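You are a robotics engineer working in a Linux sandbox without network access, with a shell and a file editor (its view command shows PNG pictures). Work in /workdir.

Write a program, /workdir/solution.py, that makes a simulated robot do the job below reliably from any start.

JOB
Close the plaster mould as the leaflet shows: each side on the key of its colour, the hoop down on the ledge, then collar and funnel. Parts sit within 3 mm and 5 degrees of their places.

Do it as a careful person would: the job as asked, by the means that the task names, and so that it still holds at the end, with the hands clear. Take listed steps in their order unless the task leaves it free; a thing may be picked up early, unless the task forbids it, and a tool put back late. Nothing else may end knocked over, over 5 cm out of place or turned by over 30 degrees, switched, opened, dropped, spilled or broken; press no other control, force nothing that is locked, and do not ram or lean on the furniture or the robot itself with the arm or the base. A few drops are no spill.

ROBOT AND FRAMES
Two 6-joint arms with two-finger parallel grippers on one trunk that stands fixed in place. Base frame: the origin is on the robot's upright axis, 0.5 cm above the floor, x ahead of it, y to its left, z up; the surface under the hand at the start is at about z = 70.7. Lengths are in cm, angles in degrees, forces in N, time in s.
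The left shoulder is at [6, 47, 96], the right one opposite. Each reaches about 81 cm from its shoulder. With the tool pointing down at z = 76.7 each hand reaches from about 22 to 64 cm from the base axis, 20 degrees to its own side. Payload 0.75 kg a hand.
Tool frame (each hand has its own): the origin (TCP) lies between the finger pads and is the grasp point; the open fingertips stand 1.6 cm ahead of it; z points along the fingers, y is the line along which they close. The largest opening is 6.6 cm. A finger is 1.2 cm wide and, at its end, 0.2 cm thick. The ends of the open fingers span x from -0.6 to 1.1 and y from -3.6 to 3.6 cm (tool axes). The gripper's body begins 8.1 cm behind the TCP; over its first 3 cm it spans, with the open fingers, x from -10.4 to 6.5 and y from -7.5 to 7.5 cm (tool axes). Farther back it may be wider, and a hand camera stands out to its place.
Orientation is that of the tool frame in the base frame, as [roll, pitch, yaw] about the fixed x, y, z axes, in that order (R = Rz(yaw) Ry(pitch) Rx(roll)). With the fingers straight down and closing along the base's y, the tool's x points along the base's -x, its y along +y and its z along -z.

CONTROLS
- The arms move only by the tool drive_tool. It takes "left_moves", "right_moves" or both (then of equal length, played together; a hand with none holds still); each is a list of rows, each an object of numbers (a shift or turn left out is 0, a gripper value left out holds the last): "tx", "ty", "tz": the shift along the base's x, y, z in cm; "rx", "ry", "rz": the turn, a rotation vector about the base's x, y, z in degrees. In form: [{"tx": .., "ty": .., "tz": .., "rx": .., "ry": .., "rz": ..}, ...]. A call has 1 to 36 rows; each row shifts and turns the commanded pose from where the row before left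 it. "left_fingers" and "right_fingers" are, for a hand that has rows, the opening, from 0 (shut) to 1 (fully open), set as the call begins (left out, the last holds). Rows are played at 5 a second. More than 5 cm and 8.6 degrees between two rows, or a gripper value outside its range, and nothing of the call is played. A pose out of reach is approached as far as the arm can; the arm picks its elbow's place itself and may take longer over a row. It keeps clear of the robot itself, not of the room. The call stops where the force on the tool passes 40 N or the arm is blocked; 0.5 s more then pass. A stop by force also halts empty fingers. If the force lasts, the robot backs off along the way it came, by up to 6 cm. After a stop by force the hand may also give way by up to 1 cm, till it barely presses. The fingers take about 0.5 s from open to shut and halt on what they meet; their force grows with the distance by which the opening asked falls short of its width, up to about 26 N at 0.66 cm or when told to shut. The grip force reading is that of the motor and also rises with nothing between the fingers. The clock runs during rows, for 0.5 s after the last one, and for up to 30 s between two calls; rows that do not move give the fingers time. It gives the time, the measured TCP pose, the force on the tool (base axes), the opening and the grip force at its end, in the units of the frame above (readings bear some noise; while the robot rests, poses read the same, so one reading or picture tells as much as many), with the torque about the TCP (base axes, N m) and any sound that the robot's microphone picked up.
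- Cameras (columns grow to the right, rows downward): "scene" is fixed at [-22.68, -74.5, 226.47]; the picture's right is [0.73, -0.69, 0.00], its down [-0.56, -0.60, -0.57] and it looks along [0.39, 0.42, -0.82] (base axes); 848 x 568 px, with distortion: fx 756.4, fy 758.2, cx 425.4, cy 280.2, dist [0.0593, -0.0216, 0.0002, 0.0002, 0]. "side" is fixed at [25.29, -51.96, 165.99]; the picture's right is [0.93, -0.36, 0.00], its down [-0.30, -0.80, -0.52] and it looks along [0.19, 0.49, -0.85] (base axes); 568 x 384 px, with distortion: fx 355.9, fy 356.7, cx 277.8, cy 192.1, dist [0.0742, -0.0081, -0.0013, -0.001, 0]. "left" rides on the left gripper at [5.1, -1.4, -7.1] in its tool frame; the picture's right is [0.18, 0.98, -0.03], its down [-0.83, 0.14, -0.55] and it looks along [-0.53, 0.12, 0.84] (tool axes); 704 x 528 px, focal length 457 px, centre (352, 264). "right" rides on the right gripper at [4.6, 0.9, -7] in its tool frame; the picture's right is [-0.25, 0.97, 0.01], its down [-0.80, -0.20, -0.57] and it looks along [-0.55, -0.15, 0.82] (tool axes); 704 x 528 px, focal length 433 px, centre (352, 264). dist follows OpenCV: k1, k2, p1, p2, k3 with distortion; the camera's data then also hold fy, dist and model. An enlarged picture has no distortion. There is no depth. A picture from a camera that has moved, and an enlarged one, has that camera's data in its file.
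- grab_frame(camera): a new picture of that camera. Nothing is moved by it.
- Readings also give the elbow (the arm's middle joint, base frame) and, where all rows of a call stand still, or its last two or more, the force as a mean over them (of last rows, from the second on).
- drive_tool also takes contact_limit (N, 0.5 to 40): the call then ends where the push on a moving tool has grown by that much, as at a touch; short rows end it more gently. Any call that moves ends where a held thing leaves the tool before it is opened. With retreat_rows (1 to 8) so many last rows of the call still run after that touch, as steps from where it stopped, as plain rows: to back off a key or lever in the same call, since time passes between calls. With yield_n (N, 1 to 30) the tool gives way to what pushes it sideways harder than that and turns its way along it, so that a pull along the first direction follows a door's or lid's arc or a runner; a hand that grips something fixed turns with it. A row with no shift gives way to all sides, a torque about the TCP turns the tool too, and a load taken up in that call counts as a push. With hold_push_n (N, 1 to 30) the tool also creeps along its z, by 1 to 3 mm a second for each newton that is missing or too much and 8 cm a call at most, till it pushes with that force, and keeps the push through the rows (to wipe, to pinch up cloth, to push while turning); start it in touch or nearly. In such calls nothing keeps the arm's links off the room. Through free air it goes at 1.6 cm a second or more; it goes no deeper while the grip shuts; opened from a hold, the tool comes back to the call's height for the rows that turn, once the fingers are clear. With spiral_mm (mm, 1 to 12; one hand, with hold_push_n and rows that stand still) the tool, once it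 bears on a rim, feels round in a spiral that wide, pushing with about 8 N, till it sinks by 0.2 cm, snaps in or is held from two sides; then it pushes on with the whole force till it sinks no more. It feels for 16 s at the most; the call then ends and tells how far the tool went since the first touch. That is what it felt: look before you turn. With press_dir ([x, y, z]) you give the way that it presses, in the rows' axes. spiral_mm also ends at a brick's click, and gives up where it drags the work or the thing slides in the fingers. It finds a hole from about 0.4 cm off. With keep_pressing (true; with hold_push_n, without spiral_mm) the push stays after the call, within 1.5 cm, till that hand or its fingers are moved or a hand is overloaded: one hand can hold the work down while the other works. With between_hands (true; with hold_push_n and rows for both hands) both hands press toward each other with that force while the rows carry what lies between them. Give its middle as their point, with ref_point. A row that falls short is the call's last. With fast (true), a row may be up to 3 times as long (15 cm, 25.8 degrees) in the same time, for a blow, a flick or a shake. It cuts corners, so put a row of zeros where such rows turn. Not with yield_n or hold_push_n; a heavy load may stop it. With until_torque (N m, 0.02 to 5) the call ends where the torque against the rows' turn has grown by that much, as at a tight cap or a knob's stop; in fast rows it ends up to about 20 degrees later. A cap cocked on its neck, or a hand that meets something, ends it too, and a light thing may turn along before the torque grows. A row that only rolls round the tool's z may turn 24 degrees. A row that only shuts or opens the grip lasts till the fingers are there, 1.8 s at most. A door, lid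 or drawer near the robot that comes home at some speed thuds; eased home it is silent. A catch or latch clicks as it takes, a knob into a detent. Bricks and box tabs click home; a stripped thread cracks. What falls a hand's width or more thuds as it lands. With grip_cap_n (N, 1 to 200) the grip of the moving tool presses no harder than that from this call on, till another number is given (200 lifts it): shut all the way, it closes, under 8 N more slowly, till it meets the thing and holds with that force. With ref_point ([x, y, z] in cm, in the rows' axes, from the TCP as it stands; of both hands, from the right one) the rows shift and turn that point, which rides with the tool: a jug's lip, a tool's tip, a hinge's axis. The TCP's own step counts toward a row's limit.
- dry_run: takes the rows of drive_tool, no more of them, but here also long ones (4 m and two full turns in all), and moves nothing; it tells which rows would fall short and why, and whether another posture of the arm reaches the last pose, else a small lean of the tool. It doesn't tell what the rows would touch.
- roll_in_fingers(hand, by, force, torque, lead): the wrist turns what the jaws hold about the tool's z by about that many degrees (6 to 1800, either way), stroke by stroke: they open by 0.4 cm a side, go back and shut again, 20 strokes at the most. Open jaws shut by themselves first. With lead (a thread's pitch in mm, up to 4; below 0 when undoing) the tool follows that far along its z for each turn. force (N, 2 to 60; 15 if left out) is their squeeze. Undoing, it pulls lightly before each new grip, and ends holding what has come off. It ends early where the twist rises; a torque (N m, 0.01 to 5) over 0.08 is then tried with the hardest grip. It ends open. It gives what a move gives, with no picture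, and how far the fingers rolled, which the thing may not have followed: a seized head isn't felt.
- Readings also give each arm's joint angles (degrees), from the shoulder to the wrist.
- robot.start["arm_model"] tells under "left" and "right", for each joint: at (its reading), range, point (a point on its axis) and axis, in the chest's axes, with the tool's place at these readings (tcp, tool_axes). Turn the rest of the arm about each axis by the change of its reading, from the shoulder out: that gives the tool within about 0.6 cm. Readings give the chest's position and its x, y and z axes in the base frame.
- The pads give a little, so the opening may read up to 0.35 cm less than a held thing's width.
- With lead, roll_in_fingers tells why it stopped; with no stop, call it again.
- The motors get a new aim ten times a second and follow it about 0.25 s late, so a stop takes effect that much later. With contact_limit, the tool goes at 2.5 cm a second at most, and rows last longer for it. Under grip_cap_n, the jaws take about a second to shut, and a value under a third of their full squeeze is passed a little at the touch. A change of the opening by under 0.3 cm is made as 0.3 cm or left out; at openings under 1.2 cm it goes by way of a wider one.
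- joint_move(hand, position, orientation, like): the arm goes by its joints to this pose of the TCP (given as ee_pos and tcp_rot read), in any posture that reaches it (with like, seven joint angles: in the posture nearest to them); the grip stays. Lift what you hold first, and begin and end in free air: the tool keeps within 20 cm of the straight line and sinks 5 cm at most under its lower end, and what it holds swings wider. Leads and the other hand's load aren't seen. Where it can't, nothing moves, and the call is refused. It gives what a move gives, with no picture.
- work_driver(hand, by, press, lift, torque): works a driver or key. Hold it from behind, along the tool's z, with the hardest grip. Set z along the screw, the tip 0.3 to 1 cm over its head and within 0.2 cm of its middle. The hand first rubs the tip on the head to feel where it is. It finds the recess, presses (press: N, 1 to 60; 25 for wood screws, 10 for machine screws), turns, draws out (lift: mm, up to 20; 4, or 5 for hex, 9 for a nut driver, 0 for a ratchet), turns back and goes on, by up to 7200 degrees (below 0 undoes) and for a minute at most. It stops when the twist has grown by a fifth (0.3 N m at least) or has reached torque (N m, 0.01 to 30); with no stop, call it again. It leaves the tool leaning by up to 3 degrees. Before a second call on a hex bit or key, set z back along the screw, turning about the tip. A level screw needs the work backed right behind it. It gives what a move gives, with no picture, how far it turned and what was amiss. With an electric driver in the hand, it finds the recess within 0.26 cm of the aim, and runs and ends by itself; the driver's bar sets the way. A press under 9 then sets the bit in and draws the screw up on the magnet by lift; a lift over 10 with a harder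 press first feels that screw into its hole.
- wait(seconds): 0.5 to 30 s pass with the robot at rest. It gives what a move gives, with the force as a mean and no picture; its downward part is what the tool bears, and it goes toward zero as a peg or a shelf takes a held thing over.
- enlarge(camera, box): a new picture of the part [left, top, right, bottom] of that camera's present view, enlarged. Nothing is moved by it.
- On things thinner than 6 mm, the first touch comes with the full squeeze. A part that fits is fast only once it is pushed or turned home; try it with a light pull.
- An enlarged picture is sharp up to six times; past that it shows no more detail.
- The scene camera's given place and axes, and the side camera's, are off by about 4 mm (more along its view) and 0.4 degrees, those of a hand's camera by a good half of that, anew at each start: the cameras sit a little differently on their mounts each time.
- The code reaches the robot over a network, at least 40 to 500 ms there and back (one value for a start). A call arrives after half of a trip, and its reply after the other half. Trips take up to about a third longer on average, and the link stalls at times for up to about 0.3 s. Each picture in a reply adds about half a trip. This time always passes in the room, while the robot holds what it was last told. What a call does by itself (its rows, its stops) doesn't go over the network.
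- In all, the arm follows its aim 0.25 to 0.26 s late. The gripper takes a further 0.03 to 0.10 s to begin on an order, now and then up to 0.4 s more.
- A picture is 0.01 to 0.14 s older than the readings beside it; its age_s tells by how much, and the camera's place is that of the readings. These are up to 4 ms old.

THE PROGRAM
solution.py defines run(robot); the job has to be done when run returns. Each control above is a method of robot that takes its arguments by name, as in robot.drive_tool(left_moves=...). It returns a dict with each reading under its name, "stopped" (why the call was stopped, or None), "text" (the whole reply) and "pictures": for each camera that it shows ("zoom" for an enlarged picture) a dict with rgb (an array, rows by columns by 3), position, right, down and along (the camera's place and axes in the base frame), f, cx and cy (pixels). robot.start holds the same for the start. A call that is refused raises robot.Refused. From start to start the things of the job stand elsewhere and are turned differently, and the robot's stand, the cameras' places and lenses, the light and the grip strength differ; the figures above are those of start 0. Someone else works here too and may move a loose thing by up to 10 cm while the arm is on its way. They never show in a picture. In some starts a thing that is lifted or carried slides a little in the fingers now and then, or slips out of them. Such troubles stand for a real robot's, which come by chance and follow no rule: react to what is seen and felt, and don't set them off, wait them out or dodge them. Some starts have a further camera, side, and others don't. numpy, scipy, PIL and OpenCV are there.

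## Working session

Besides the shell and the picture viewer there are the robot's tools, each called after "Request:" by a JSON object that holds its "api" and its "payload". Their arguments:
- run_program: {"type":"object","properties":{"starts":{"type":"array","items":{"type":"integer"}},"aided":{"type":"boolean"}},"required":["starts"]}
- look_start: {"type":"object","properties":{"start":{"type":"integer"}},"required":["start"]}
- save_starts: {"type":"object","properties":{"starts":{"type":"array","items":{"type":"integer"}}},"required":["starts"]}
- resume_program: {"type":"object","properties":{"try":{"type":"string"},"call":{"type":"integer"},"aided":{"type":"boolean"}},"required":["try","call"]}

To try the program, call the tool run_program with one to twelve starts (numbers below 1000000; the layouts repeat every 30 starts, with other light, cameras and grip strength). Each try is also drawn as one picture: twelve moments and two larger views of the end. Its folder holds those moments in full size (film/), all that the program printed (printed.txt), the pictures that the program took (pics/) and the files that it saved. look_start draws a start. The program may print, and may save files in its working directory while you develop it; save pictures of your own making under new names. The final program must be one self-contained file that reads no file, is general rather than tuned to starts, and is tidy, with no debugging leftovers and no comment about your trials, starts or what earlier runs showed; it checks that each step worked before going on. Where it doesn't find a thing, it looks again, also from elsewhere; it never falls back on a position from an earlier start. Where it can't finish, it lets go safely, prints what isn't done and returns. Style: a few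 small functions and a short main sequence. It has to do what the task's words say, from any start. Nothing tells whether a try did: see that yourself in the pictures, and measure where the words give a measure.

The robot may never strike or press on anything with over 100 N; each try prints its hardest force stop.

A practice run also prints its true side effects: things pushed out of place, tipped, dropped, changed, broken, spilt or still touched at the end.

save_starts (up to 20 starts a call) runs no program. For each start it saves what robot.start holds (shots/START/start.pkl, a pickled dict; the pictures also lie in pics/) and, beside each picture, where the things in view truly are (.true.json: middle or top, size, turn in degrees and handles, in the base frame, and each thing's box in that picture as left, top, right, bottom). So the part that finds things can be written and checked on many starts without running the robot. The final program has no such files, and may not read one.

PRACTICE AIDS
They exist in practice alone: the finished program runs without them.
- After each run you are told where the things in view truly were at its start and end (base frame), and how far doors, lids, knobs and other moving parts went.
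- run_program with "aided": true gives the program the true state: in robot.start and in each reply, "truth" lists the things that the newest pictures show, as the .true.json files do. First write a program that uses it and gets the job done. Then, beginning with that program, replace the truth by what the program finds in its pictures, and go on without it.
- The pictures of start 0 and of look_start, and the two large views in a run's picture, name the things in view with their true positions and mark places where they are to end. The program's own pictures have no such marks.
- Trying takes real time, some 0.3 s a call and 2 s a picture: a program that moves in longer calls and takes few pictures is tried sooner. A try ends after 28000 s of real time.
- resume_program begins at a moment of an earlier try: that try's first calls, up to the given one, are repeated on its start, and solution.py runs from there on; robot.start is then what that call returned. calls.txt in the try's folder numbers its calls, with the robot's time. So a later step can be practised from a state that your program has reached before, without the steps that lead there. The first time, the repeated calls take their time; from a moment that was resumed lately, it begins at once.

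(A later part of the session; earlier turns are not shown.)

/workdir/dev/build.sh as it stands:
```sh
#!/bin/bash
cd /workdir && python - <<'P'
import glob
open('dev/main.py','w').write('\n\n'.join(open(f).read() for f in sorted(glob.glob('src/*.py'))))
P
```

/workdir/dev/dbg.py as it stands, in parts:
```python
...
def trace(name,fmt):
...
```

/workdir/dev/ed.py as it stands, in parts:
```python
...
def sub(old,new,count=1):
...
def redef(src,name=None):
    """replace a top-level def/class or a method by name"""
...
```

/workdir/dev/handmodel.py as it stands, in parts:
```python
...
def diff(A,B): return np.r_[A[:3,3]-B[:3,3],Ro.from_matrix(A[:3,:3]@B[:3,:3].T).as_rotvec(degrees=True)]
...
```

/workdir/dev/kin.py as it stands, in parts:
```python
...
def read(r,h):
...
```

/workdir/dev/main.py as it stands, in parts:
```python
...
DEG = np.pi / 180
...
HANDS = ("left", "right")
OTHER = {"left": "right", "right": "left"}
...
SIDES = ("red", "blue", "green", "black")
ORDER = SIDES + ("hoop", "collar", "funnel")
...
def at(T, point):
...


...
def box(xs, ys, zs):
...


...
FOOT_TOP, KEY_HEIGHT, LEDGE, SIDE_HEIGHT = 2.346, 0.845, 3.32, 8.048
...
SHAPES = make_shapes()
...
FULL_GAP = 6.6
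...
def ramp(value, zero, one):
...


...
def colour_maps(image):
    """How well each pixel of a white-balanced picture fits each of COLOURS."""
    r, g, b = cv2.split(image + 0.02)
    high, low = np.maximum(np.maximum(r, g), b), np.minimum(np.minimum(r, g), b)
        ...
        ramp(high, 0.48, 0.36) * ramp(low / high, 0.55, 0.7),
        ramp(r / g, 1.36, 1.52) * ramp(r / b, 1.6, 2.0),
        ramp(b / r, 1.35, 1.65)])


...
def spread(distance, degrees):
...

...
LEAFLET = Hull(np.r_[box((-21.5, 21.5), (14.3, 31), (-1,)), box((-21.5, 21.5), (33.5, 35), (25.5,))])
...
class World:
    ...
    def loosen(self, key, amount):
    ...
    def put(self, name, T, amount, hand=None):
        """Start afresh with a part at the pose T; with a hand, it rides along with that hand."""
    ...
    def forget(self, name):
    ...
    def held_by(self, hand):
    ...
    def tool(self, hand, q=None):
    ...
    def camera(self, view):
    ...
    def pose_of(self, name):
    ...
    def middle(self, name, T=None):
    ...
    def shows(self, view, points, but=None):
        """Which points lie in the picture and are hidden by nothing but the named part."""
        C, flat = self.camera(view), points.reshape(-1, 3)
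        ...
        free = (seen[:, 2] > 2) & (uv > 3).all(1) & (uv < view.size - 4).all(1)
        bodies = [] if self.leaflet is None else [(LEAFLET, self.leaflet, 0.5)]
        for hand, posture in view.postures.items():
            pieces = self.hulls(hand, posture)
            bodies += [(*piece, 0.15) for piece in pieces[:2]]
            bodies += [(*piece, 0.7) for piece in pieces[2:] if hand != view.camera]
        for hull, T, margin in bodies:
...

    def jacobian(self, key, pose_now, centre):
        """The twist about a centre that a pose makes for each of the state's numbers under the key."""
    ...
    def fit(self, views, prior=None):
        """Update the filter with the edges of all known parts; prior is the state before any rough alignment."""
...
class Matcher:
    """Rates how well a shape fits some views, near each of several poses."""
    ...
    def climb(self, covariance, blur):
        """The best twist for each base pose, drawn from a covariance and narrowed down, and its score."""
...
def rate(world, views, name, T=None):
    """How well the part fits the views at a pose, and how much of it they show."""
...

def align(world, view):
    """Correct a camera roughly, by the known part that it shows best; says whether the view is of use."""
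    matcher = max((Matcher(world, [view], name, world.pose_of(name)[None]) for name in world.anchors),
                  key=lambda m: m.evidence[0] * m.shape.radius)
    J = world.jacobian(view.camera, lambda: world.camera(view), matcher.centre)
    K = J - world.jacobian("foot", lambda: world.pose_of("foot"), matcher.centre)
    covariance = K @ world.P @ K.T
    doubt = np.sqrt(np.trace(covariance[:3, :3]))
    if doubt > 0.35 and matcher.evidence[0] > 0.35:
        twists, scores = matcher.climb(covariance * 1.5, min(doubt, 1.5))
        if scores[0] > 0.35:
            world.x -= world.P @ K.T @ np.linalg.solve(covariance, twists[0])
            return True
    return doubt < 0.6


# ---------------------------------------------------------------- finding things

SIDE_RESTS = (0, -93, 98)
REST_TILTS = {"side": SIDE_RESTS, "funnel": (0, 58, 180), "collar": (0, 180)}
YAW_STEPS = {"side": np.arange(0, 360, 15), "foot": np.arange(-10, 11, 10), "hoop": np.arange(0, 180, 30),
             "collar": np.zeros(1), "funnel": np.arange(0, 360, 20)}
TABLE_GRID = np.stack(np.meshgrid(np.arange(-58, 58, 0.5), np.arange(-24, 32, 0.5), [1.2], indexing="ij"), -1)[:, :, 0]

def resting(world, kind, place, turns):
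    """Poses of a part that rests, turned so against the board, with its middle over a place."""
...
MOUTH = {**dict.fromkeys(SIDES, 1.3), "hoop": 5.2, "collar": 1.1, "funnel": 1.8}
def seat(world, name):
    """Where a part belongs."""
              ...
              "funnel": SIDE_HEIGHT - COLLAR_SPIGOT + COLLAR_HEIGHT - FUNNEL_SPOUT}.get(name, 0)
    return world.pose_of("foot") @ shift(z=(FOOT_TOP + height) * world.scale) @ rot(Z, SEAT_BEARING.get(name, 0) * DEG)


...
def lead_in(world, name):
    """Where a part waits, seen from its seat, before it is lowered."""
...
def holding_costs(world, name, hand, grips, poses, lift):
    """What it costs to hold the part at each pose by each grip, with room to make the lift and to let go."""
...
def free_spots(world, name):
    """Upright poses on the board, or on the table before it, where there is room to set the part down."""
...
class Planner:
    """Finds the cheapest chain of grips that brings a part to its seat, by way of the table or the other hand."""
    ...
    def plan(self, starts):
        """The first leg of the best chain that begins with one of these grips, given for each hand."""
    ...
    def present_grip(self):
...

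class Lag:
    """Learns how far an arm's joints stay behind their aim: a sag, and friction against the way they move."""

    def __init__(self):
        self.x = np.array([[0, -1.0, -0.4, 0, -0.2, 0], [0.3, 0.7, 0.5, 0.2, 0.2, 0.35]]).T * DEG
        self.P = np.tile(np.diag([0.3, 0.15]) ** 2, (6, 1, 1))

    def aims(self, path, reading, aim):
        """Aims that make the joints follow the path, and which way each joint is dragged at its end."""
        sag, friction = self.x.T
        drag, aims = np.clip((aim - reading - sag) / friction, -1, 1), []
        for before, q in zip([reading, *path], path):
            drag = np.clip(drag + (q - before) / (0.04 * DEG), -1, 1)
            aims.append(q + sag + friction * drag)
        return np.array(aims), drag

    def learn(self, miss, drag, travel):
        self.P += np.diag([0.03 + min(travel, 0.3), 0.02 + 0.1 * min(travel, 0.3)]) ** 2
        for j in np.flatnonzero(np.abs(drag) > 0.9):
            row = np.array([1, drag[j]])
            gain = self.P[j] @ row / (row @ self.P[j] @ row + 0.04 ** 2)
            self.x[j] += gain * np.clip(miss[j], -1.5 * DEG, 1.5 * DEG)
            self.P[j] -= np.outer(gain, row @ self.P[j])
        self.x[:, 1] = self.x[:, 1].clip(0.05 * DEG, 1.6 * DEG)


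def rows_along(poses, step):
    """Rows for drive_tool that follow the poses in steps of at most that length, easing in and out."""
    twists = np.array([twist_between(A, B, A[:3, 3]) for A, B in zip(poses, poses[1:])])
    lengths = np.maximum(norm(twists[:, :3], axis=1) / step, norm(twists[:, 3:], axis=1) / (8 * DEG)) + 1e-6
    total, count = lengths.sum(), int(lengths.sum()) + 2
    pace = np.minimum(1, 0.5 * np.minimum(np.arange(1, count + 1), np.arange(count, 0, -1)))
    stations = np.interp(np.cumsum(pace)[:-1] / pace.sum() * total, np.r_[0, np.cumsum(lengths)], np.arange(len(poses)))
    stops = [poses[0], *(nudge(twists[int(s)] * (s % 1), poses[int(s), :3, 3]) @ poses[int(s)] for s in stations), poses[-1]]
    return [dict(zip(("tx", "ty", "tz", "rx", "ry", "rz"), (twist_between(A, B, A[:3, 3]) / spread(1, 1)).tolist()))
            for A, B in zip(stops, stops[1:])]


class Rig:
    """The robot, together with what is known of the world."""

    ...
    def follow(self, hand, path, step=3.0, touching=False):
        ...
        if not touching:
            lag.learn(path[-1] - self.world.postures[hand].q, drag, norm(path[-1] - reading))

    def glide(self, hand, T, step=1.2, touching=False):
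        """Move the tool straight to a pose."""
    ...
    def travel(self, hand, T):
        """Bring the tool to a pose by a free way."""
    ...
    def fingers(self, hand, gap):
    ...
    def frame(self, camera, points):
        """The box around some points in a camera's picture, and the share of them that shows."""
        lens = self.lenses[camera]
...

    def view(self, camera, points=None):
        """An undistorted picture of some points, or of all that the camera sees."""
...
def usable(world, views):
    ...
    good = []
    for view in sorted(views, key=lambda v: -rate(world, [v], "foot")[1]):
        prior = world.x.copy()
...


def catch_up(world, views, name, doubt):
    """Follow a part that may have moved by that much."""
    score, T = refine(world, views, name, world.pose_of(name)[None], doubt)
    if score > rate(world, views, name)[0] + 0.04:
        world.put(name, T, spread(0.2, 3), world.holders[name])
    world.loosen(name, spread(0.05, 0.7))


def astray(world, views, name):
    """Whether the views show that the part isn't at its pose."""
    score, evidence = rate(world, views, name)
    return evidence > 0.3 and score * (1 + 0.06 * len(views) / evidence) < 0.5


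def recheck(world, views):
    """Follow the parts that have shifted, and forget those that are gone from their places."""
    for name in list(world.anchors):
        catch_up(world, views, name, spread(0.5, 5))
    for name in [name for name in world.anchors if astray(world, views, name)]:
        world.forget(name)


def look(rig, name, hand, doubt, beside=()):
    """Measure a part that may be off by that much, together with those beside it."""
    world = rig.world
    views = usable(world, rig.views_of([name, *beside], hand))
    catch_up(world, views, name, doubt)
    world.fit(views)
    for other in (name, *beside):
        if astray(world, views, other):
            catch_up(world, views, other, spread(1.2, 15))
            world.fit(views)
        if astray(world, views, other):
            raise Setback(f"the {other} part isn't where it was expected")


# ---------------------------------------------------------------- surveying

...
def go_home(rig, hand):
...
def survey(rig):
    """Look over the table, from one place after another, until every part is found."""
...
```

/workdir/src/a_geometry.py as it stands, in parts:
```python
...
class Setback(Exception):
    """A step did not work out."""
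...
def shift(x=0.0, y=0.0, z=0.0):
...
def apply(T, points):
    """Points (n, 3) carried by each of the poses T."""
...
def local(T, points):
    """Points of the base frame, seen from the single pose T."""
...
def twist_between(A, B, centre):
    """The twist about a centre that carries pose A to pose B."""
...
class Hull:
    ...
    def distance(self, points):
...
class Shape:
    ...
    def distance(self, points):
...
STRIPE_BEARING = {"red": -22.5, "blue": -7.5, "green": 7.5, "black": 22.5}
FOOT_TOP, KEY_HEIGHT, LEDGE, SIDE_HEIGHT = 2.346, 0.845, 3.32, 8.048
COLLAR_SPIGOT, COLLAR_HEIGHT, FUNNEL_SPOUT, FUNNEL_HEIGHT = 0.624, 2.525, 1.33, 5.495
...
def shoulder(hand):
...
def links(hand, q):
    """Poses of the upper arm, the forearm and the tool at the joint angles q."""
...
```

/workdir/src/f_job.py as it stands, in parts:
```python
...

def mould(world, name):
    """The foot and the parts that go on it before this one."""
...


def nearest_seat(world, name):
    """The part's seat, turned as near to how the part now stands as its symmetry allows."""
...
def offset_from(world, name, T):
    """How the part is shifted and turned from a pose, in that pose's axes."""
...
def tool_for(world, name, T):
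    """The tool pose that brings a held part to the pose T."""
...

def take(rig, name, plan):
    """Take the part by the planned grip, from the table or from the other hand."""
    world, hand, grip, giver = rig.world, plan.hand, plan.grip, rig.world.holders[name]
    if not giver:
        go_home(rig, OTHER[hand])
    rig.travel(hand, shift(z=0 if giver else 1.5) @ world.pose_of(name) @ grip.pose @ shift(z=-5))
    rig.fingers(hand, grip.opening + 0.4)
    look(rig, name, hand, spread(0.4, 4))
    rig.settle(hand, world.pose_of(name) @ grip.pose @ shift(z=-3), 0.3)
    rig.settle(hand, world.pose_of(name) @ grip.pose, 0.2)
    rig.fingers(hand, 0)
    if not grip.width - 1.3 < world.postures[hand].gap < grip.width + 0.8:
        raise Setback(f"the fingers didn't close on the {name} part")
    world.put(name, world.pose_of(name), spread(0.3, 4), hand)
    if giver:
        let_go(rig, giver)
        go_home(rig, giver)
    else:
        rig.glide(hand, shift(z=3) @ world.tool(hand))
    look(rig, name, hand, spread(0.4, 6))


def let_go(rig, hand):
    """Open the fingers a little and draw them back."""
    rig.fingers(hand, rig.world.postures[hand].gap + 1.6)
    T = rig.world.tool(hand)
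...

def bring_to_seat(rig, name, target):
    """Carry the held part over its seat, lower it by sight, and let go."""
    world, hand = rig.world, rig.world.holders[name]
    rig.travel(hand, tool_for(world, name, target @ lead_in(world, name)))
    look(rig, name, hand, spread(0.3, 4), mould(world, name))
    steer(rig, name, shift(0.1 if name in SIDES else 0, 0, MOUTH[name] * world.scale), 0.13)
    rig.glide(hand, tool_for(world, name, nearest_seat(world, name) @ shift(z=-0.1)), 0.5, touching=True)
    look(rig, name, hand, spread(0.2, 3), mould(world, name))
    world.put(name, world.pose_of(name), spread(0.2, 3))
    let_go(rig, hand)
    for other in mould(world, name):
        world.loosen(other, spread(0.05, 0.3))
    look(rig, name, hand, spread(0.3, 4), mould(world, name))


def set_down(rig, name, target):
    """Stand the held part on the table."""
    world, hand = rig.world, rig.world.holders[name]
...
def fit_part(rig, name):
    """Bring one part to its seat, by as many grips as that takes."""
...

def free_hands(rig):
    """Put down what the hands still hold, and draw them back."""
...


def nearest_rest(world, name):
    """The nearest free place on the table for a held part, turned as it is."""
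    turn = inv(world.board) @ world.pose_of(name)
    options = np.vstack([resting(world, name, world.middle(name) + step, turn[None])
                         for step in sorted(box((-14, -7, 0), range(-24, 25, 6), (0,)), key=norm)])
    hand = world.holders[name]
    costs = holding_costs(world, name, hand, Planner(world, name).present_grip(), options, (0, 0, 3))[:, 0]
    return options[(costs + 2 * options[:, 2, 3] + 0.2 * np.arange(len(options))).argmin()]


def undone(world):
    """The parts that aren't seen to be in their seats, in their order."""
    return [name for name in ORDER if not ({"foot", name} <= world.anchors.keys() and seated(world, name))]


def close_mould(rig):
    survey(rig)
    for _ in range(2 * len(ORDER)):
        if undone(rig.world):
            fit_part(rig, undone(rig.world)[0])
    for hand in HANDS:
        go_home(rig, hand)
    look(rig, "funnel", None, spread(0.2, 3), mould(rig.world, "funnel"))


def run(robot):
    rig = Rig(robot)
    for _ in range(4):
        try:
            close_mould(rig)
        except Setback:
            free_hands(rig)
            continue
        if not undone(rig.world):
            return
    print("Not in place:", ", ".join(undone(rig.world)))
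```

View /workdir/v/a.jpg

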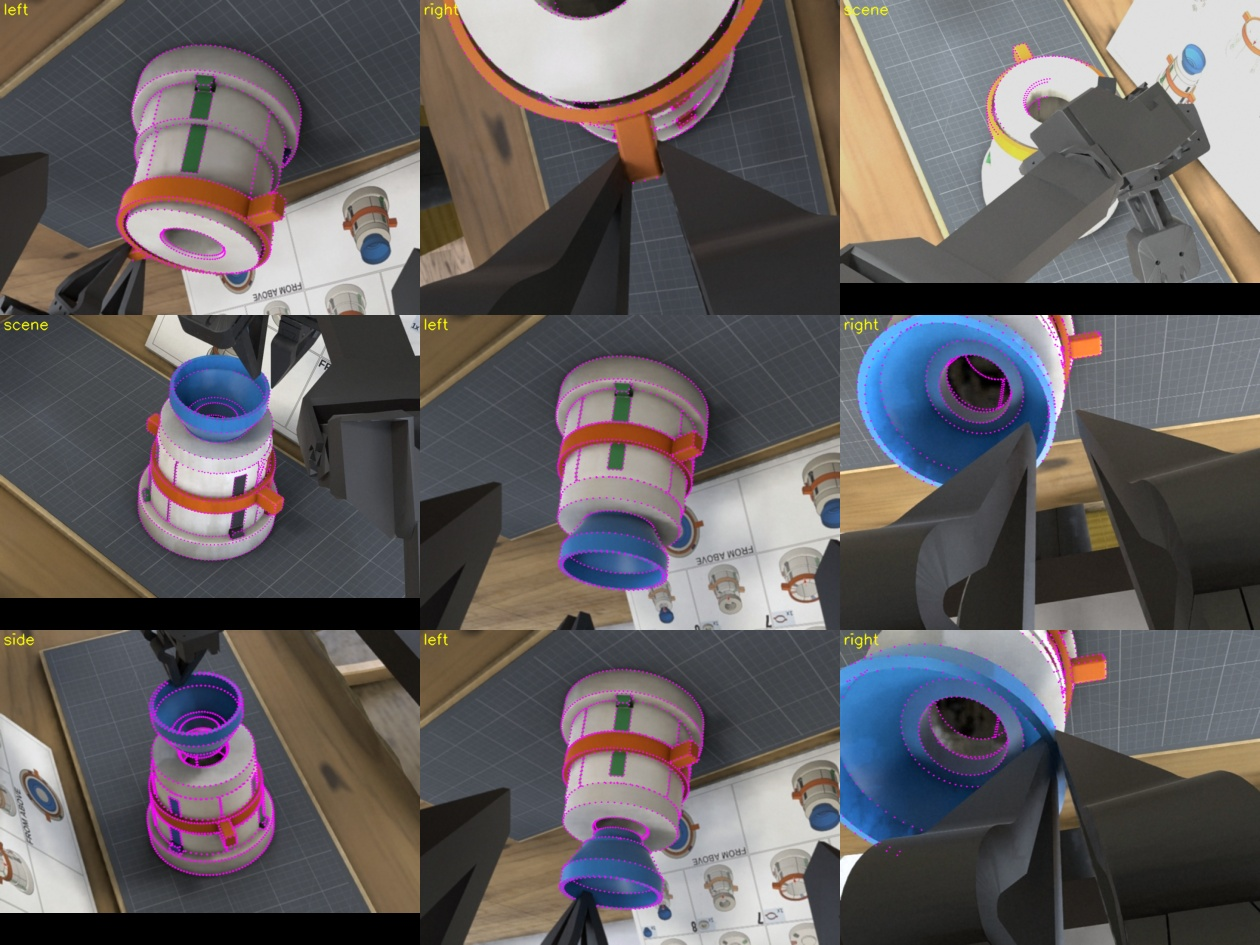

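```bash
cd /workdir && export OMP_NUM_THREADS=1 OPENBLAS_NUM_THREADS=1 && python - <<'E'
import sys; sys.path.insert(0,'dev')
from ed import *
sub("        ramp(r / g, 1.36, 1.52) * ramp(r / b, 1.6, 2.0),","        np.maximum(ramp(r / g, 1.36, 1.52) * ramp(r / b, 1.6, 2.0), ramp(r, 0.96, 1.0) * ramp(r / b, 2.2, 2.6)),")
sub("""        bodies = [] if self.leaflet is None else [(LEAFLET, self.leaflet, 0.5)]
""","""        bodies = [] if self.leaflet is None else [(LEAFLET, self.leaflet, 0.5)]
        if "foot" in self.anchors:
            x, y, z = local(self.pose_of("foot"), flat).T / self.scale
            free &= (np.abs(np.hypot(x, y) - 3.25) > 0.45) | (z > FOOT_TOP + SIDE_HEIGHT - 0.5)
""")
sub('"""Which points lie in the picture and are hidden by nothing but the named part."""','"""Which points lie in the picture, outside the dark of the mould, and hidden by nothing but the named part."""')
redef('''
def align(world, view):
    """Correct a camera roughly, by a resting part that it shows well; says whether the view is of use."""
    matchers = {name: Matcher(world, [view], name, world.pose_of(name)[None])
                for name, hand in world.holders.items() if not hand}
    doubt = np.inf
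    for name in sorted(matchers, key=lambda name: -matchers[name].evidence[0] * SHAPES[name].radius)[:3]:
        matcher = matchers[name]
        if matcher.evidence[0] < 0.35 and np.isfinite(doubt):
            break
        K = (world.jacobian(view.camera, lambda: world.camera(view), matcher.centre)
             - world.jacobian(name, lambda: world.pose_of(name), matcher.centre))
        K[3:, world.slots[name]] = 0
        covariance = K @ world.P @ K.T
        doubt = np.sqrt(np.trace(covariance[:3, :3]))
        if doubt < 0.35 or matcher.evidence[0] < 0.35:
            break
        twists, scores = matcher.climb(covariance * 1.5, min(doubt, 1.5))
        if scores[0] > 0.35:
            world.x -= world.P @ K.T @ np.linalg.solve(covariance, twists[0])
            return True
    return doubt < 0.6
''')
sub("shift(z=(FOOT_TOP + height) * world.scale)","shift(z=(SIDE_BASE + height) * world.scale)")
sub("FOOT_TOP, KEY_HEIGHT, LEDGE, SIDE_HEIGHT = 2.346, 0.845, 3.32, 8.048","FOOT_TOP, KEY_HEIGHT, SIDE_BASE, LEDGE, SIDE_HEIGHT = 2.346, 0.845, 2.44, 3.32, 8.048")
redef('''
class Lag:
    """Learns how far an arm's joints stay behind their aim: a sag, and friction against the way they move."""
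    SCATTER = np.array([0.12, 0.2, 0.33, 0.2, 0.22, 0.25])
    DEAD_BAND = np.array([0.06, 0.08, 0.1, 0.2, 0.15, 0.3]) * DEG

    def __init__(self):
        self.x = np.array([[0, -1.5, -0.6, 0, -0.05, 0], [0.24, 0.84, 0.38, 0.1, 0.08, 0.3]]).T
        self.P = np.tile(np.diag([0.2, 0.08]) ** 2, (6, 1, 1))

    def terms(self, q):
        """Sag and friction at these joint angles; the shoulder's grow with the reach."""
        lever = norm((at(links("left", q)[2], (0, 0, -12)) - shoulder("left"))[:2]) / 55 - 1
        return (self.x + np.outer(np.arange(6) == 1, (-2.2, 0.6)) * lever).T * DEG

    def aims(self, path, reading, aim):
        """Aims that take up the slack and make the joints follow the path, and how each is dragged at its end."""
        sag, friction = self.terms(reading)
        drag, aims = np.clip((aim - reading - sag) / friction, -1, 1), []
        steps = np.diff(np.vstack([reading, path]), axis=0)
        for q, step in zip([reading, *path], [steps[0], *steps]):
            sag, friction = self.terms(q)
            drag = np.clip(drag + step / (0.04 * DEG), -1, 1)
            aims.append(q + sag + friction * drag)
        wanted = path[-1] - reading
        aims[-1] = np.where((aims[-1] - aim - 0.6 * wanted) * wanted < 0, aim + 0.6 * wanted, aims[-1]) if len(path) == 1 else aims[-1]
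        moving = np.abs(path - reading).max(0) > self.DEAD_BAND
        return np.where(moving, aims, aim), drag * moving

    def learn(self, aim, reading, drag, travel):
        sag, friction = self.terms(reading)
        surprise = np.clip((aim - reading - sag - friction * drag) / DEG, -1, 1)
        self.P += np.diag([0.04 + 0.2 * min(travel, 1), 0.01 + 0.03 * min(travel, 1)]) ** 2
        for j in np.flatnonzero(np.abs(drag) > 0.9):
            row = np.array([1, drag[j]])
            gain = self.P[j] @ row / (row @ self.P[j] @ row + self.SCATTER[j] ** 2)
            self.x[j] += gain * surprise[j]
            self.P[j] -= np.outer(gain, row @ self.P[j])
        self.x[:, 1] = self.x[:, 1].clip(0.05, 1.6)
''')
sub("""        aims[-1] = np.where((aims[-1] - aim - 0.6 * wanted) * wanted < 0, aim + 0.6 * wanted, aims[-1]) if len(path) == 1 else aims[-1]
""","""        if len(path) == 1:
            aims[-1] = np.where((aims[-1] - aim - 0.6 * wanted) * wanted < 0, aim + 0.6 * wanted, aims[-1])
""")
sub("lag.learn(path[-1] - self.world.postures[hand].q, drag, norm(path[-1] - reading))","lag.learn(aims[-1], self.world.postures[hand].q, drag, norm(path[-1] - reading))")
redef('''
    def settle(self, hand, T, within):
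        """Move the tool straight to a pose and correct until the readings say that it is there; height matters less."""
        held = self.world.held_by(hand)
        for attempt in range(7):
            self.glide(hand, T)
            miss = twist_between(self.world.tool(hand), T, self.world.middle(held) if held else T[:3, 3])
            if max(norm(miss[:2]), 0.4 * abs(miss[2]), 7 * norm(miss[3:])) < within * (1 + 0.1 * attempt):
                break
''')
sub('''"""The box around some points in a camera's picture, and the share of them that shows."""''','''"""The box around some points in a camera's picture."""''')
sub("""key=lambda v: -rate(world, [v], "foot")[1]):""","""key=lambda v: -rate(world, [v], next(iter(world.anchors)))[1]):""")
redef('''
def astray(world, views, name):
    """Whether some view ought to show the part at its pose, and none does."""
    sights = [rate(world, [view], name) for view in views]
    return any(evidence > 0.3 for _, evidence in sights) and all(score < 0.44 for score, _ in sights)
''')
redef('''
def recheck(world, views):
    """Follow the parts that have shifted, and forget those that are gone from their places."""
    for name in world.anchors:
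        world.loosen(name, spread(0.05, 0.3))
    world.fit(views)
    for name in list(world.anchors):
        if rate(world, views, name)[1] > 0.6:
            catch_up(world, views, name, spread(0.5, 5))
    for name in [name for name in world.anchors if astray(world, views, name)]:
        world.forget(name)


def in_fingers(world, name):
    """Whether a part that should be held lies between the fingertips."""
    hand = world.holders[name]
    tips = apply(world.tool(hand), box((0, 0.7), (0,), (0, 0.8, 1.5)))
    between = SHAPES[name].distance(local(world.pose_of(name), tips) / world.scale).min() < 0.35
    return between and (name == "funnel" or world.postures[hand].gap > 0.2)
''')
sub("""            raise Setback(f"the {other} part isn't where it was expected")
""","""            raise Setback(f"the {other} part isn't where it was expected")
    if world.holders[name] and not in_fingers(world, name):
        raise Setback(f"the {name} part isn't in the fingers")
""")
s=open('src/f_job.py').read()
redef('''
def seated(world, name, distance=0.24, degrees=3.5):
    if not {"foot", name} <= world.anchors.keys():
        return False
    offset = offset_from(world, name, nearest_seat(world, name))
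    return norm(offset[:3]) < distance and norm(offset[3:]) < degrees * DEG
''')
redef('''
def take(rig, name, plan):
    """Take the part by the planned grip, from the table or from the other hand."""
    world, hand, grip, giver = rig.world, plan.hand, plan.grip, rig.world.holders[name]
    place = world.middle(name)
    if not giver:
        go_home(rig, OTHER[hand])
    rig.travel(hand, shift(z=0 if giver else 1.5) @ world.pose_of(name) @ grip.pose @ shift(z=-5))
    rig.fingers(hand, grip.opening + 0.4)
    look(rig, name, hand, spread(0.4, 4))
    if norm(world.middle(name) - place) > 1.5:
        raise Setback(f"the {name} part has moved")
    rig.settle(hand, world.pose_of(name) @ grip.pose @ shift(z=-3), 0.25)
    rig.settle(hand, world.pose_of(name) @ grip.pose, 0.16)
    rig.fingers(hand, 0)
    if not grip.width - 1.0 < world.postures[hand].gap < grip.width + 0.8:
        raise Setback(f"the fingers didn't close on the {name} part")
    world.put(name, world.pose_of(name), spread(0.3, 4), hand)
    if giver:
        let_go(rig, giver)
        go_home(rig, giver)
    else:
        rig.glide(hand, shift(z=3) @ world.tool(hand))
    look(rig, name, hand, spread(0.4, 6))
''')
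redef('''
def steer(rig, name, offset):
    """Bring a held part by sight to an offset from its seat."""
    world, hand = rig.world, rig.world.holders[name]
    for within in (0.16, 0.2, 0.26, 0.45):
        rig.settle(hand, tool_for(world, name, nearest_seat(world, name) @ offset), 0.1)
        look(rig, name, hand, spread(0.2, 3), mould(name))
        miss = offset_from(world, name, nearest_seat(world, name) @ offset)
        if max(norm(miss[:2]), 0.3 * abs(miss[2]), 6 * norm(miss[3:])) < within:
            return
    raise Setback(f"the {name} part doesn't come into line with its seat")


def lower(rig, name):
    """Lower a held part into its seat and centre it there; says whether it went down."""
    world, hand = rig.world, rig.world.holders[name]
    for within in (0.13, 0.15, 0.18, 0.2):
        rig.glide(hand, tool_for(world, name, nearest_seat(world, name) @ shift(z=-0.12)), 0.5, touching=True)
        look(rig, name, hand, spread(0.2, 3), mould(name))
        miss = offset_from(world, name, nearest_seat(world, name))
        if miss[2] > 0.42 or seated(world, name, within, 2):
            break
    return miss[2] < 0.25
''')
redef('''
def bring_to_seat(rig, name, target):
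    """Carry the held part over its seat, lower it by sight, and let go once it is down."""
    world, hand = rig.world, rig.world.holders[name]
    rig.travel(hand, tool_for(world, name, target @ lead_in(world, name)))
    look(rig, name, hand, spread(0.3, 4), mould(name))
    rig.settle(hand, tool_for(world, name, nearest_seat(world, name) @ lead_in(world, name)), 0.3)
    for _ in range(5):
        steer(rig, name, shift(0.12 if name in SIDES else 0, 0, MOUTH[name] * world.scale))
        if lower(rig, name):
            break
    else:
        raise Setback(f"the {name} part doesn't go down")
    world.put(name, world.pose_of(name), spread(0.2, 3))
    let_go(rig, hand)
    look(rig, name, hand, spread(0.3, 4), mould(name))
''')
sub("def mould(world, name):","def mould(name):")
sub("""    catch_up(world, views, name, doubt)
    world.fit(views)
    for other in (name, *beside):""","""    catch_up(world, views, name, doubt)
    for other in beside:
        world.loosen(other, spread(0.02, 0.05) if other == "foot" else spread(0.04, 0.4))
    world.fit(views)
    for other in (name, *beside):""")
s=open('src/f_job.py').read()
s=s[:s.index('def free_hands')]+'''def nearest_rest(world, name):
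    """A free place nearby for a held part: upright if the grip allows, else turned as it is."""
    turn, upright = inv(world.board) @ world.pose_of(name), free_spots(world, name)
    options = np.vstack([upright] + [resting(world, name, world.middle(name) + step, turn[None])
                                     for step in box((-14, -7, 0, 7), range(-24, 25, 6), (0,))])
    costs = holding_costs(world, name, world.holders[name], Planner(world, name).present_grip(), options, (0, 0, 3))[:, 0]
    on_board = local(world.board, world.middle(name, options))
    costs[len(upright):] += 6 + 2 * (on_board[len(upright):, 2] - on_board[len(upright):, 2].min())
    costs += 0.1 * norm(world.middle(name, options) - world.middle(name), axis=1) + 50 * (on_board[:, 1] < -20)
    return options[costs.argmin()]


def free_hands(rig):
    """Put down what the hands still hold, and draw them back."""
    world = rig.world
    for hand in sorted(HANDS, key=lambda hand: bool(world.held_by(hand))):
        name = world.held_by(hand)
        if name:
            rig.glide(hand, shift(z=3) @ world.tool(hand))
            try:
                look(rig, name, hand, spread(0.6, 10))
            except Setback:
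                if world.postures[hand].gap < 0.1:
                    world.forget(name)
        if world.held_by(hand):
            set_down(rig, name, nearest_rest(world, name))
        elif world.postures[hand].gap < FULL_GAP - 1:
            let_go(rig, hand)


def next_part(world):
    """The first part that isn't in its seat and can still be got at."""
    covers = [i for i, name in enumerate(ORDER) if name not in SIDES and seated(world, name, 2.5, 25)]
    return next((name for name in ORDER[max(covers, default=0):] if not seated(world, name)), None)


def close_mould(rig):
    """Find the parts, fit those that aren't in place, and look at the result with the hands clear."""
    survey(rig)
    for _ in range(len(ORDER) + 3):
        if next_part(rig.world):
            fit_part(rig, next_part(rig.world))
    for hand in HANDS:
        go_home(rig, hand)
    look(rig, "funnel", None, spread(0.2, 3), mould("funnel"))


def withdraw(rig):
    free_hands(rig)
    for hand in HANDS:
        go_home(rig, hand)


def attempt(rig, step):
    """Do a step; says whether it went through."""
    try:
        step(rig)
    except (Setback, rig.robot.Refused) as trouble:
        print("Setback:", trouble)
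        return False
    return True


def run(robot):
    rig = Rig(robot)
    for _ in range(8):
        if attempt(rig, close_mould) and not next_part(rig.world):
            break
        if not any(attempt(rig, withdraw) for _ in range(3)):
            break
    undone = [name for name in ORDER if not seated(rig.world, name, 0.33, 5)]
    print("Not seen in place: " + ", ".join(undone) if undone else "The mould is closed.")
'''
open('src/f_job.py','w').write(s)
E
dev/build.sh; python -c "
import sys; sys.path.insert(0,'dev'); import wrap"; cat solution.py
```

```text
import sys,os
os.environ['OMP_NUM_THREADS']=os.environ['OPENBLAS_NUM_THREADS']='1'
sys.path.insert(0,'/workdir/dev')
from wrap import run
```

Request:
{"api": "run_program", "payload": {"starts": [39,40,42,43,48,53], "aided": true}}

```text
start 39: the program ran to its end; ended at 1010 s after 694 calls; force stops 0; side effects: none; picture: runs/016_start39/film.png
truly, at the start (base frame, cm): red-striped mould side middle [42.4, -23.5, 75.9], turned 98.0 degrees; blue-striped mould side middle [38.9, 9.2, 75.9], turned -157.0 degrees; green-striped mould side middle [52.7, 19.0, 75.9], turned -86.0 degrees; black-striped mould side middle [42.5, -11.2, 75.9], turned 174.0 degrees; mould hoop middle [40.7, 33.6, 72.5], turned 28.0 degrees; mould collar middle [61.8, -28.7, 73.0], turned 130.0 degrees; slip funnel middle [43.7, -32.5, 74.5], turned 71.0 degrees; mould foot middle [51.5, 2.4, 73.3], turned -84.0 degrees; grey project board middle [51.5, 2.4, 71.1], turned -84.0 degrees; middle desk unit top drawer middle [46.3, 2.4, 59.6], slid to 0.0 (shut 0.0, open 31.3)
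truly, at the end (base frame, cm): red-striped mould side middle [55.0, -0.3, 78.5], turned -40.0 degrees; blue-striped mould side middle [54.4, 5.8, 78.5], turned 51.0 degrees; green-striped mould side middle [48.3, 5.1, 78.5], turned 141.0 degrees; black-striped mould side middle [48.9, -0.9, 78.5], turned -129.0 degrees; mould hoop middle [51.6, 2.4, 78.6], turned 6.0 degrees; mould collar middle [51.6, 2.3, 83.4], turned 134.0 degrees; slip funnel middle [41.6, 13.5, 74.5], turned 37.0 degrees; mould foot middle [51.6, 2.4, 73.3], turned -84.0 degrees; grey project board middle [51.5, 2.4, 71.1], turned -84.0 degrees
truly, parts that move: middle desk unit top drawer slides from 0 (shut) to 313 (open) mm: 0 at the start, 0 to 0 on the way, 0 at the end; middle desk unit second drawer slides from 0 (shut) to 313 (open) mm: 0 at the start, 0 to 0 on the way, 0 at the end; middle desk unit third drawer slides from 0 (shut) to 313 (open) mm: 0 at the start, 0 to 0 on the way, 0 at the end; middle desk unit fourth drawer slides from 0 (shut) to 313 (open) mm: 0 at the start, 0 to 0 on the way, 0 at the end; left desk unit second drawer slides from 0 (shut) to 313 (open) mm: 0 at the start, 0 to 0 on the way, 0 at the end; left desk unit third drawer slides from 0 (shut) to 313 (open) mm: 0 at the start, 0 to 0 on the way, 0 at the end
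Setback: the blue part isn't where it was expected
Setback: the blue part isn't where it was expected
Setback: the blue part isn't where it was expected
Setback: the blue part isn't where it was expected
Setback: the blue part isn't where it was expected
Setback: the blue part isn't where it was expected
Setback: the blue part isn't where it was expected
Setback: the blue part isn't where it was expected
Not seen in place: blue, funnel
calls 694 pics 338 real 1210 cpu 213 setbacks 8

start 40: the program ran to its end; ended at 451 s after 300 calls; force stops 0; side effects: none; picture: runs/016_start40/film.png
truly, at the start (base frame, cm): red-striped mould side middle [50.6, 16.3, 76.8], turned -152.0 degrees; blue-striped mould side middle [52.0, -11.2, 76.8], turned -91.0 degrees; green-striped mould side middle [36.9, -12.6, 76.8], turned 102.0 degrees; black-striped mould side middle [38.1, 14.6, 76.8], turned 153.0 degrees; mould hoop middle [38.3, 33.6, 73.4], turned -14.0 degrees; mould collar middle [50.3, -21.3, 73.9], turned -79.0 degrees; slip funnel middle [47.9, -34.2, 75.5], turned -176.0 degrees; mould foot middle [46.6, 3.2, 74.2], turned -85.0 degrees; grey project board middle [46.6, 3.2, 72.0], turned -85.0 degrees; leaflet middle [71.8, 9.9, 84.7], turned -92.0 degrees; middle desk unit top drawer middle [41.4, 3.2, 60.5], slid to 0.0 (shut 0.0, open 31.3)
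truly, at the end (base frame, cm): red-striped mould side middle [50.1, 0.4, 79.4], turned -40.0 degrees; blue-striped mould side middle [49.5, 6.5, 79.4], turned 50.0 degrees; green-striped mould side middle [43.3, 6.0, 79.4], turned 139.0 degrees; black-striped mould side middle [43.8, -0.2, 79.4], turned -130.0 degrees; mould hoop middle [46.7, 3.1, 79.6], turned 5.0 degrees; mould collar middle [46.6, 3.2, 84.4], turned 7.0 degrees; slip funnel middle [46.6, 3.2, 87.3], turned -76.0 degrees; mould foot middle [46.6, 3.2, 74.2], turned -85.0 degrees; grey project board middle [46.6, 3.2, 72.0], turned -85.0 degrees
truly, parts that move: middle desk unit top drawer slides from 0 (shut) to 313 (open) mm: 0 at the start, 0 to 0 on the way, 0 at the end; middle desk unit second drawer slides from 0 (shut) to 313 (open) mm: 0 at the start, 0 to 0 on the way, 0 at the end; middle desk unit third drawer slides from 0 (shut) to 313 (open) mm: 0 at the start, 0 to 0 on the way, 0 at the end; middle desk unit fourth drawer slides from 0 (shut) to 313 (open) mm: 34.6 at the start, 34.6 to 34.6 on the way, 34.6 at the end; left desk unit top drawer slides from 0 (shut) to 313 (open) mm: 57.4 at the start, 57.4 to 57.4 on the way, 57.4 at the end
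The mould is closed.
calls 300 pics 161 real 605 cpu 114 setbacks 0

start 42: the program ran to its end; ended at 561 s after 377 calls; force stops 0; side effects: none; picture: runs/016_start42/film.png
truly, at the start (base frame, cm): red-striped mould side middle [59.3, 27.0, 75.6], turned 134.0 degrees; blue-striped mould side middle [44.5, 27.5, 75.6], turned 139.0 degrees; green-striped mould side middle [49.9, -12.9, 75.6], turned 135.0 degrees; black-striped mould side middle [62.6, -1.8, 75.6], turned 149.0 degrees; mould hoop middle [47.3, 43.8, 72.5], turned 24.0 degrees; mould collar middle [61.4, -14.2, 72.9], turned 94.0 degrees; slip funnel middle [57.3, -29.6, 73.8], turned 149.0 degrees; mould foot middle [54.3, 10.6, 73.2], turned -83.0 degrees; grey project board middle [54.3, 10.6, 71.1], turned -83.0 degrees; middle desk unit top drawer middle [49.1, 10.5, 59.6], slid to 0.0 (shut 0.0, open 31.3)
truly, at the end (base frame, cm): red-striped mould side middle [57.6, 8.1, 78.1], turned -38.0 degrees; blue-striped mould side middle [56.9, 13.8, 78.1], turned 52.0 degrees; green-striped mould side middle [51.2, 13.1, 78.1], turned 141.0 degrees; black-striped mould side middle [51.9, 7.4, 78.1], turned -128.0 degrees; mould hoop middle [54.5, 10.5, 78.2], turned 7.0 degrees; mould collar middle [54.3, 10.6, 82.7], turned 111.0 degrees; slip funnel middle [54.3, 10.5, 85.4], turned 149.0 degrees; mould foot middle [54.4, 10.6, 73.2], turned -83.0 degrees; grey project board middle [54.3, 10.6, 71.1], turned -83.0 degrees
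truly, parts that move: middle desk unit top drawer slides from 0 (shut) to 313 (open) mm: 0 at the start, 0 to 0 on the way, 0 at the end; middle desk unit second drawer slides from 0 (shut) to 313 (open) mm: 0 at the start, 0 to 0 on the way, 0 at the end; middle desk unit third drawer slides from 0 (shut) to 313 (open) mm: 0 at the start, 0 to 0 on the way, 0 at the end; middle desk unit fourth drawer slides from 0 (shut) to 313 (open) mm: 0 at the start, 0 to 0 on the way, 0 at the end; left desk unit second drawer slides from 0 (shut) to 313 (open) mm: 0 at the start, 0 to 0 on the way, 0 at the end; left desk unit third drawer slides from 0 (shut) to 313 (open) mm: 0 at the start, 0 to 0 on the way, 0 at the end
Setback: the fingers didn't close on the collar part
The mould is closed.
calls 377 pics 183 real 745 cpu 137 setbacks 0

start 43: the program ran to its end; ended at 397 s after 289 calls; force stops 0; side effects: none; picture: runs/016_start43/film.png
truly, at the start (base frame, cm): red-striped mould side middle [36.3, -17.7, 76.8], turned -153.0 degrees; blue-striped mould side middle [47.1, 6.4, 76.8], turned 80.0 degrees; green-striped mould side middle [34.5, -1.6, 76.8], turned -150.0 degrees; black-striped mould side middle [47.5, -19.3, 76.8], turned -151.0 degrees; mould hoop middle [50.5, 26.5, 73.6], turned 4.0 degrees; mould collar middle [49.1, -29.6, 74.0], turned 127.0 degrees; slip funnel middle [34.7, -30.2, 75.5], turned -121.0 degrees; mould foot middle [45.8, -4.3, 74.4], turned -95.0 degrees; grey project board middle [45.8, -4.3, 72.3], turned -95.0 degrees; leaflet middle [70.1, -4.7, 85.0], turned -96.0 degrees; middle desk unit top drawer middle [40.7, -3.3, 60.8], slid to 0.0 (shut 0.0, open 31.3)
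truly, at the end (base frame, cm): red-striped mould side middle [48.4, -7.4, 79.2], turned -51.0 degrees; blue-striped mould side middle [48.9, -1.7, 79.2], turned 40.0 degrees; green-striped mould side middle [43.3, -1.1, 79.2], turned 130.0 degrees; black-striped mould side middle [42.8, -6.9, 79.2], turned -140.0 degrees; mould hoop middle [45.8, -4.3, 79.3], turned -5.0 degrees; mould collar middle [45.9, -4.3, 83.8], turned 130.0 degrees; slip funnel middle [45.9, -4.3, 86.4], turned -15.0 degrees; mould foot middle [45.8, -4.3, 74.4], turned -95.0 degrees; grey project board middle [45.8, -4.3, 72.3], turned -95.0 degrees
truly, parts that move: middle desk unit top drawer slides from 0 (shut) to 313 (open) mm: 0 at the start, 0 to 0 on the way, 0 at the end; middle desk unit second drawer slides from 0 (shut) to 313 (open) mm: 0 at the start, 0 to 0 on the way, 0 at the end; middle desk unit third drawer slides from 0 (shut) to 313 (open) mm: 0 at the start, 0 to 0 on the way, 0 at the end; middle desk unit fourth drawer slides from 0 (shut) to 313 (open) mm: 30 at the start, 30 to 30 on the way, 30 at the end
Setback: the right arm was stopped: stopped in row 6 (right hand): the held thing left the tool; the commanded pose is now the measured one
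The mould is closed.
calls 289 pics 150 real 541 cpu 96 setbacks 2

start 48: the program ran to its end; ended at 551 s after 305 calls; force stops 0; side effects: none; picture: runs/016_start48/film.png
truly, at the start (base frame, cm): red-striped mould side middle [55.4, -31.1, 76.3], turned 58.0 degrees; blue-striped mould side middle [39.9, 7.0, 76.3], turned 130.0 degrees; green-striped mould side middle [43.7, 21.5, 76.3], turned -5.0 degrees; black-striped mould side middle [56.5, -9.6, 76.3], turned -20.0 degrees; mould hoop middle [45.3, 39.1, 73.1], turned 40.0 degrees; mould collar middle [60.4, -21.9, 73.5], turned 3.0 degrees; slip funnel middle [45.8, -39.0, 73.9], turned -179.0 degrees; mould foot middle [52.6, 4.3, 73.8], turned -88.0 degrees; grey project board middle [52.6, 4.3, 71.7], turned -88.0 degrees
truly, at the end (base frame, cm): red-striped mould side middle [55.6, 1.4, 78.8], turned -44.0 degrees; blue-striped mould side middle [55.4, 7.3, 78.8], turned 46.0 degrees; green-striped mould side middle [49.7, 7.1, 78.8], turned 137.0 degrees; black-striped mould side middle [49.9, 1.3, 78.8], turned -133.0 degrees; mould hoop middle [52.6, 4.2, 78.9], turned 2.0 degrees; mould collar middle [52.6, 4.4, 83.4], turned 4.0 degrees; slip funnel middle [52.6, 4.4, 86.1], turned 144.0 degrees; mould foot middle [52.6, 4.3, 73.8], turned -88.0 degrees; grey project board middle [52.6, 4.3, 71.7], turned -88.0 degrees
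truly, parts that move: middle desk unit top drawer slides from 0 (shut) to 313 (open) mm: 0 at the start, 0 to 0 on the way, 0 at the end; middle desk unit second drawer slides from 0 (shut) to 313 (open) mm: 55.3 at the start, 55.3 to 55.3 on the way, 55.3 at the end; left desk unit top drawer slides from 0 (shut) to 313 (open) mm: 28.9 at the start, 28.9 to 28.9 on the way, 28.9 at the end; left desk unit second drawer slides from 0 (shut) to 313 (open) mm: 28.8 at the start, 28.8 to 28.8 on the way, 28.8 at the end; left desk unit third drawer slides from 0 (shut) to 313 (open) mm: 0 at the start, 0 to 0 on the way, 0 at the end
Setback: no grip brings the red part to its place
The mould is closed.
calls 305 pics 162 real 677 cpu 121 setbacks 1

start 53: the program ran to its end; ended at 382 s after 275 calls; force stops 0; side effects: none; picture: runs/016_start53/film.png
truly, at the start (base frame, cm): red-striped mould side middle [42.1, -22.0, 75.9], turned -131.0 degrees; blue-striped mould side middle [51.9, -18.8, 75.9], turned -88.0 degrees; green-striped mould side middle [34.0, 0.2, 75.9], turned 19.0 degrees; black-striped mould side middle [39.5, 16.5, 75.9], turned -170.0 degrees; mould hoop middle [35.9, 32.0, 72.6], turned -175.0 degrees; mould collar middle [51.7, -27.2, 73.0], turned -117.0 degrees; slip funnel middle [49.0, -44.9, 73.5], turned -147.0 degrees; mould foot middle [46.0, -3.6, 73.4], turned -83.0 degrees; grey project board middle [46.0, -3.6, 71.2], turned -83.0 degrees
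truly, at the end (base frame, cm): red-striped mould side middle [49.4, -6.3, 78.4], turned -38.0 degrees; blue-striped mould side middle [48.7, -0.4, 78.4], turned 51.0 degrees; green-striped mould side middle [42.8, -1.0, 78.4], turned 141.0 degrees; black-striped mould side middle [43.5, -7.1, 78.4], turned -129.0 degrees; mould hoop middle [46.0, -3.7, 78.6], turned -173.0 degrees; mould collar middle [46.1, -3.6, 83.3], turned -120.0 degrees; slip funnel middle [46.1, -3.6, 86.1], turned -154.0 degrees; mould foot middle [46.1, -3.6, 73.4], turned -83.0 degrees; grey project board middle [46.0, -3.6, 71.2], turned -83.0 degrees
truly, parts that move: middle desk unit top drawer slides from 0 (shut) to 313 (open) mm: 0 at the start, 0 to 0 on the way, 0 at the end; middle desk unit second drawer slides from 0 (shut) to 313 (open) mm: 0 at the start, 0 to 0 on the way, 0 at the end; middle desk unit third drawer slides from 0 (shut) to 313 (open) mm: 0 at the start, 0 to 0 on the way, 0 at the end; middle desk unit fourth drawer slides from 0 (shut) to 313 (open) mm: 0 at the start, 0 to 0 on the way, 0 at the end; left desk unit third drawer slides from 0 (shut) to 313 (open) mm: 0 at the start, 0 to 0 on the way, 0 at the end; left desk unit fourth drawer slides from 0 (shut) to 313 (open) mm: 33.9 at the start, 33.9 to 33.9 on the way, 33.9 at the end
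The mould is closed.
calls 275 pics 146 real 543 cpu 99 setbacks 0
```

```bash
cd /workdir; cat > dev/brief.sh <<'E'
#!/bin/bash
for d in /workdir/runs/$1*; do echo "== $(basename $d) $(tail -1 $d/printed.txt)"; grep -E "SETBACK|STOPPED|TEXT|Error|recheck|PLAN.*(table|air)" $d/log.txt | grep -v "missing \['red', 'blue', 'green', 'black', 'hoop', 'collar', 'funnel'\]" | cut -c1-150 | head -${2:-14}; done
E
chmod +x dev/brief.sh; dev/brief.sh 016
```

```text
== 016_start39 calls 694 pics 338 real 1210 cpu 213 setbacks 8
[235 340s] SETBACK look the blue part isn't where it was expected
[269 385s] recheck missing []
[293 423s] SETBACK look the blue part isn't where it was expected
[327 467s] recheck missing []
[351 507s] SETBACK look the blue part isn't where it was expected
[385 551s] recheck missing []
[412 593s] SETBACK look the blue part isn't where it was expected
[446 636s] recheck missing []
[469 671s] SETBACK look the blue part isn't where it was expected
[503 715s] recheck missing []
[557 794s] SETBACK look the blue part isn't where it was expected
[591 841s] recheck missing ['blue']
[609 880s] SETBACK look the blue part isn't where it was expected
[643 924s] recheck missing ['blue']
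== 016_start40 calls 300 pics 161 real 605 cpu 114 setbacks 0
[12 11s] PLAN red left table 5.2 L0 C0 b0 z6.3 w2.24 cam+
[25 58s] PLAN red left table 4.9 L0 C0 b2 z6.2 w2.36 cam-
[66 116s] PLAN blue right table 4.8 L10 C0 b1 z6.3 w2.26 cam-
[78 142s] PLAN blue right table 4.4 L10 C0 b1 z6.1 w2.40 cam-
== 016_start42 calls 377 pics 183 real 745 cpu 137 setbacks 0
[12 10s] PLAN red left table 7.9 L10 C0 b-1 z5.8 w2.11 cam-
[28 63s] PLAN red left table 7.4 L10 C1 b-1 z5.8 w2.23 cam-
[142 215s] PLAN black right table 8.7 L60 C0 b-0 z5.8 w2.39 cam-
[154 243s] PLAN black right table 4.6 L60 C1 b0 z5.9 w2.37 cam-
[242 353s] PLAN collar right table 5.5 L20 C0 b-138 z1.1 w2.99 cam-
[277 410s] recheck missing ['collar']
[277 410s] PLAN collar right table 6.8 L40 C0 b6 z1.6 w3.00 cam-
[292 444s] PLAN collar right table 4.4 L40 C0 b6 z1.5 w3.14 cam-
== 016_start43 calls 289 pics 150 real 541 cpu 96 setbacks 2
[22 50s] STOPPED drive_tool stopped in row 6 (right hand): the held thing left the tool; the commanded pose is now the measured one
[22 50s] SETBACK follow the right arm was stopped: stopped in row 6 (right hand): the held thing left the tool; the commanded pose is now the measured
[25 52s] SETBACK look the red part isn't in the fingers
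[49 81s] recheck missing ['red']
== 016_start48 calls 305 pics 162 real 677 cpu 121 setbacks 1
[12 14s] SETBACK plan no grip brings the red part to its place
[34 75s] recheck missing ['red']
[140 267s] PLAN black right table 5.9 L20 C0 b-15 z5.9 w2.21 cam-
[154 302s] PLAN black right table 5.0 L19 C1 b-17 z5.6 w2.27 cam-
== 016_start53 calls 275 pics 146 real 543 cpu 99 setbacks 0
[42 71s] PLAN blue right table 5.3 L10 C0 b1 z6.1 w2.18 cam-
[54 96s] PLAN blue right table 5.0 L10 C0 b1 z6.1 w2.31 cam-
```

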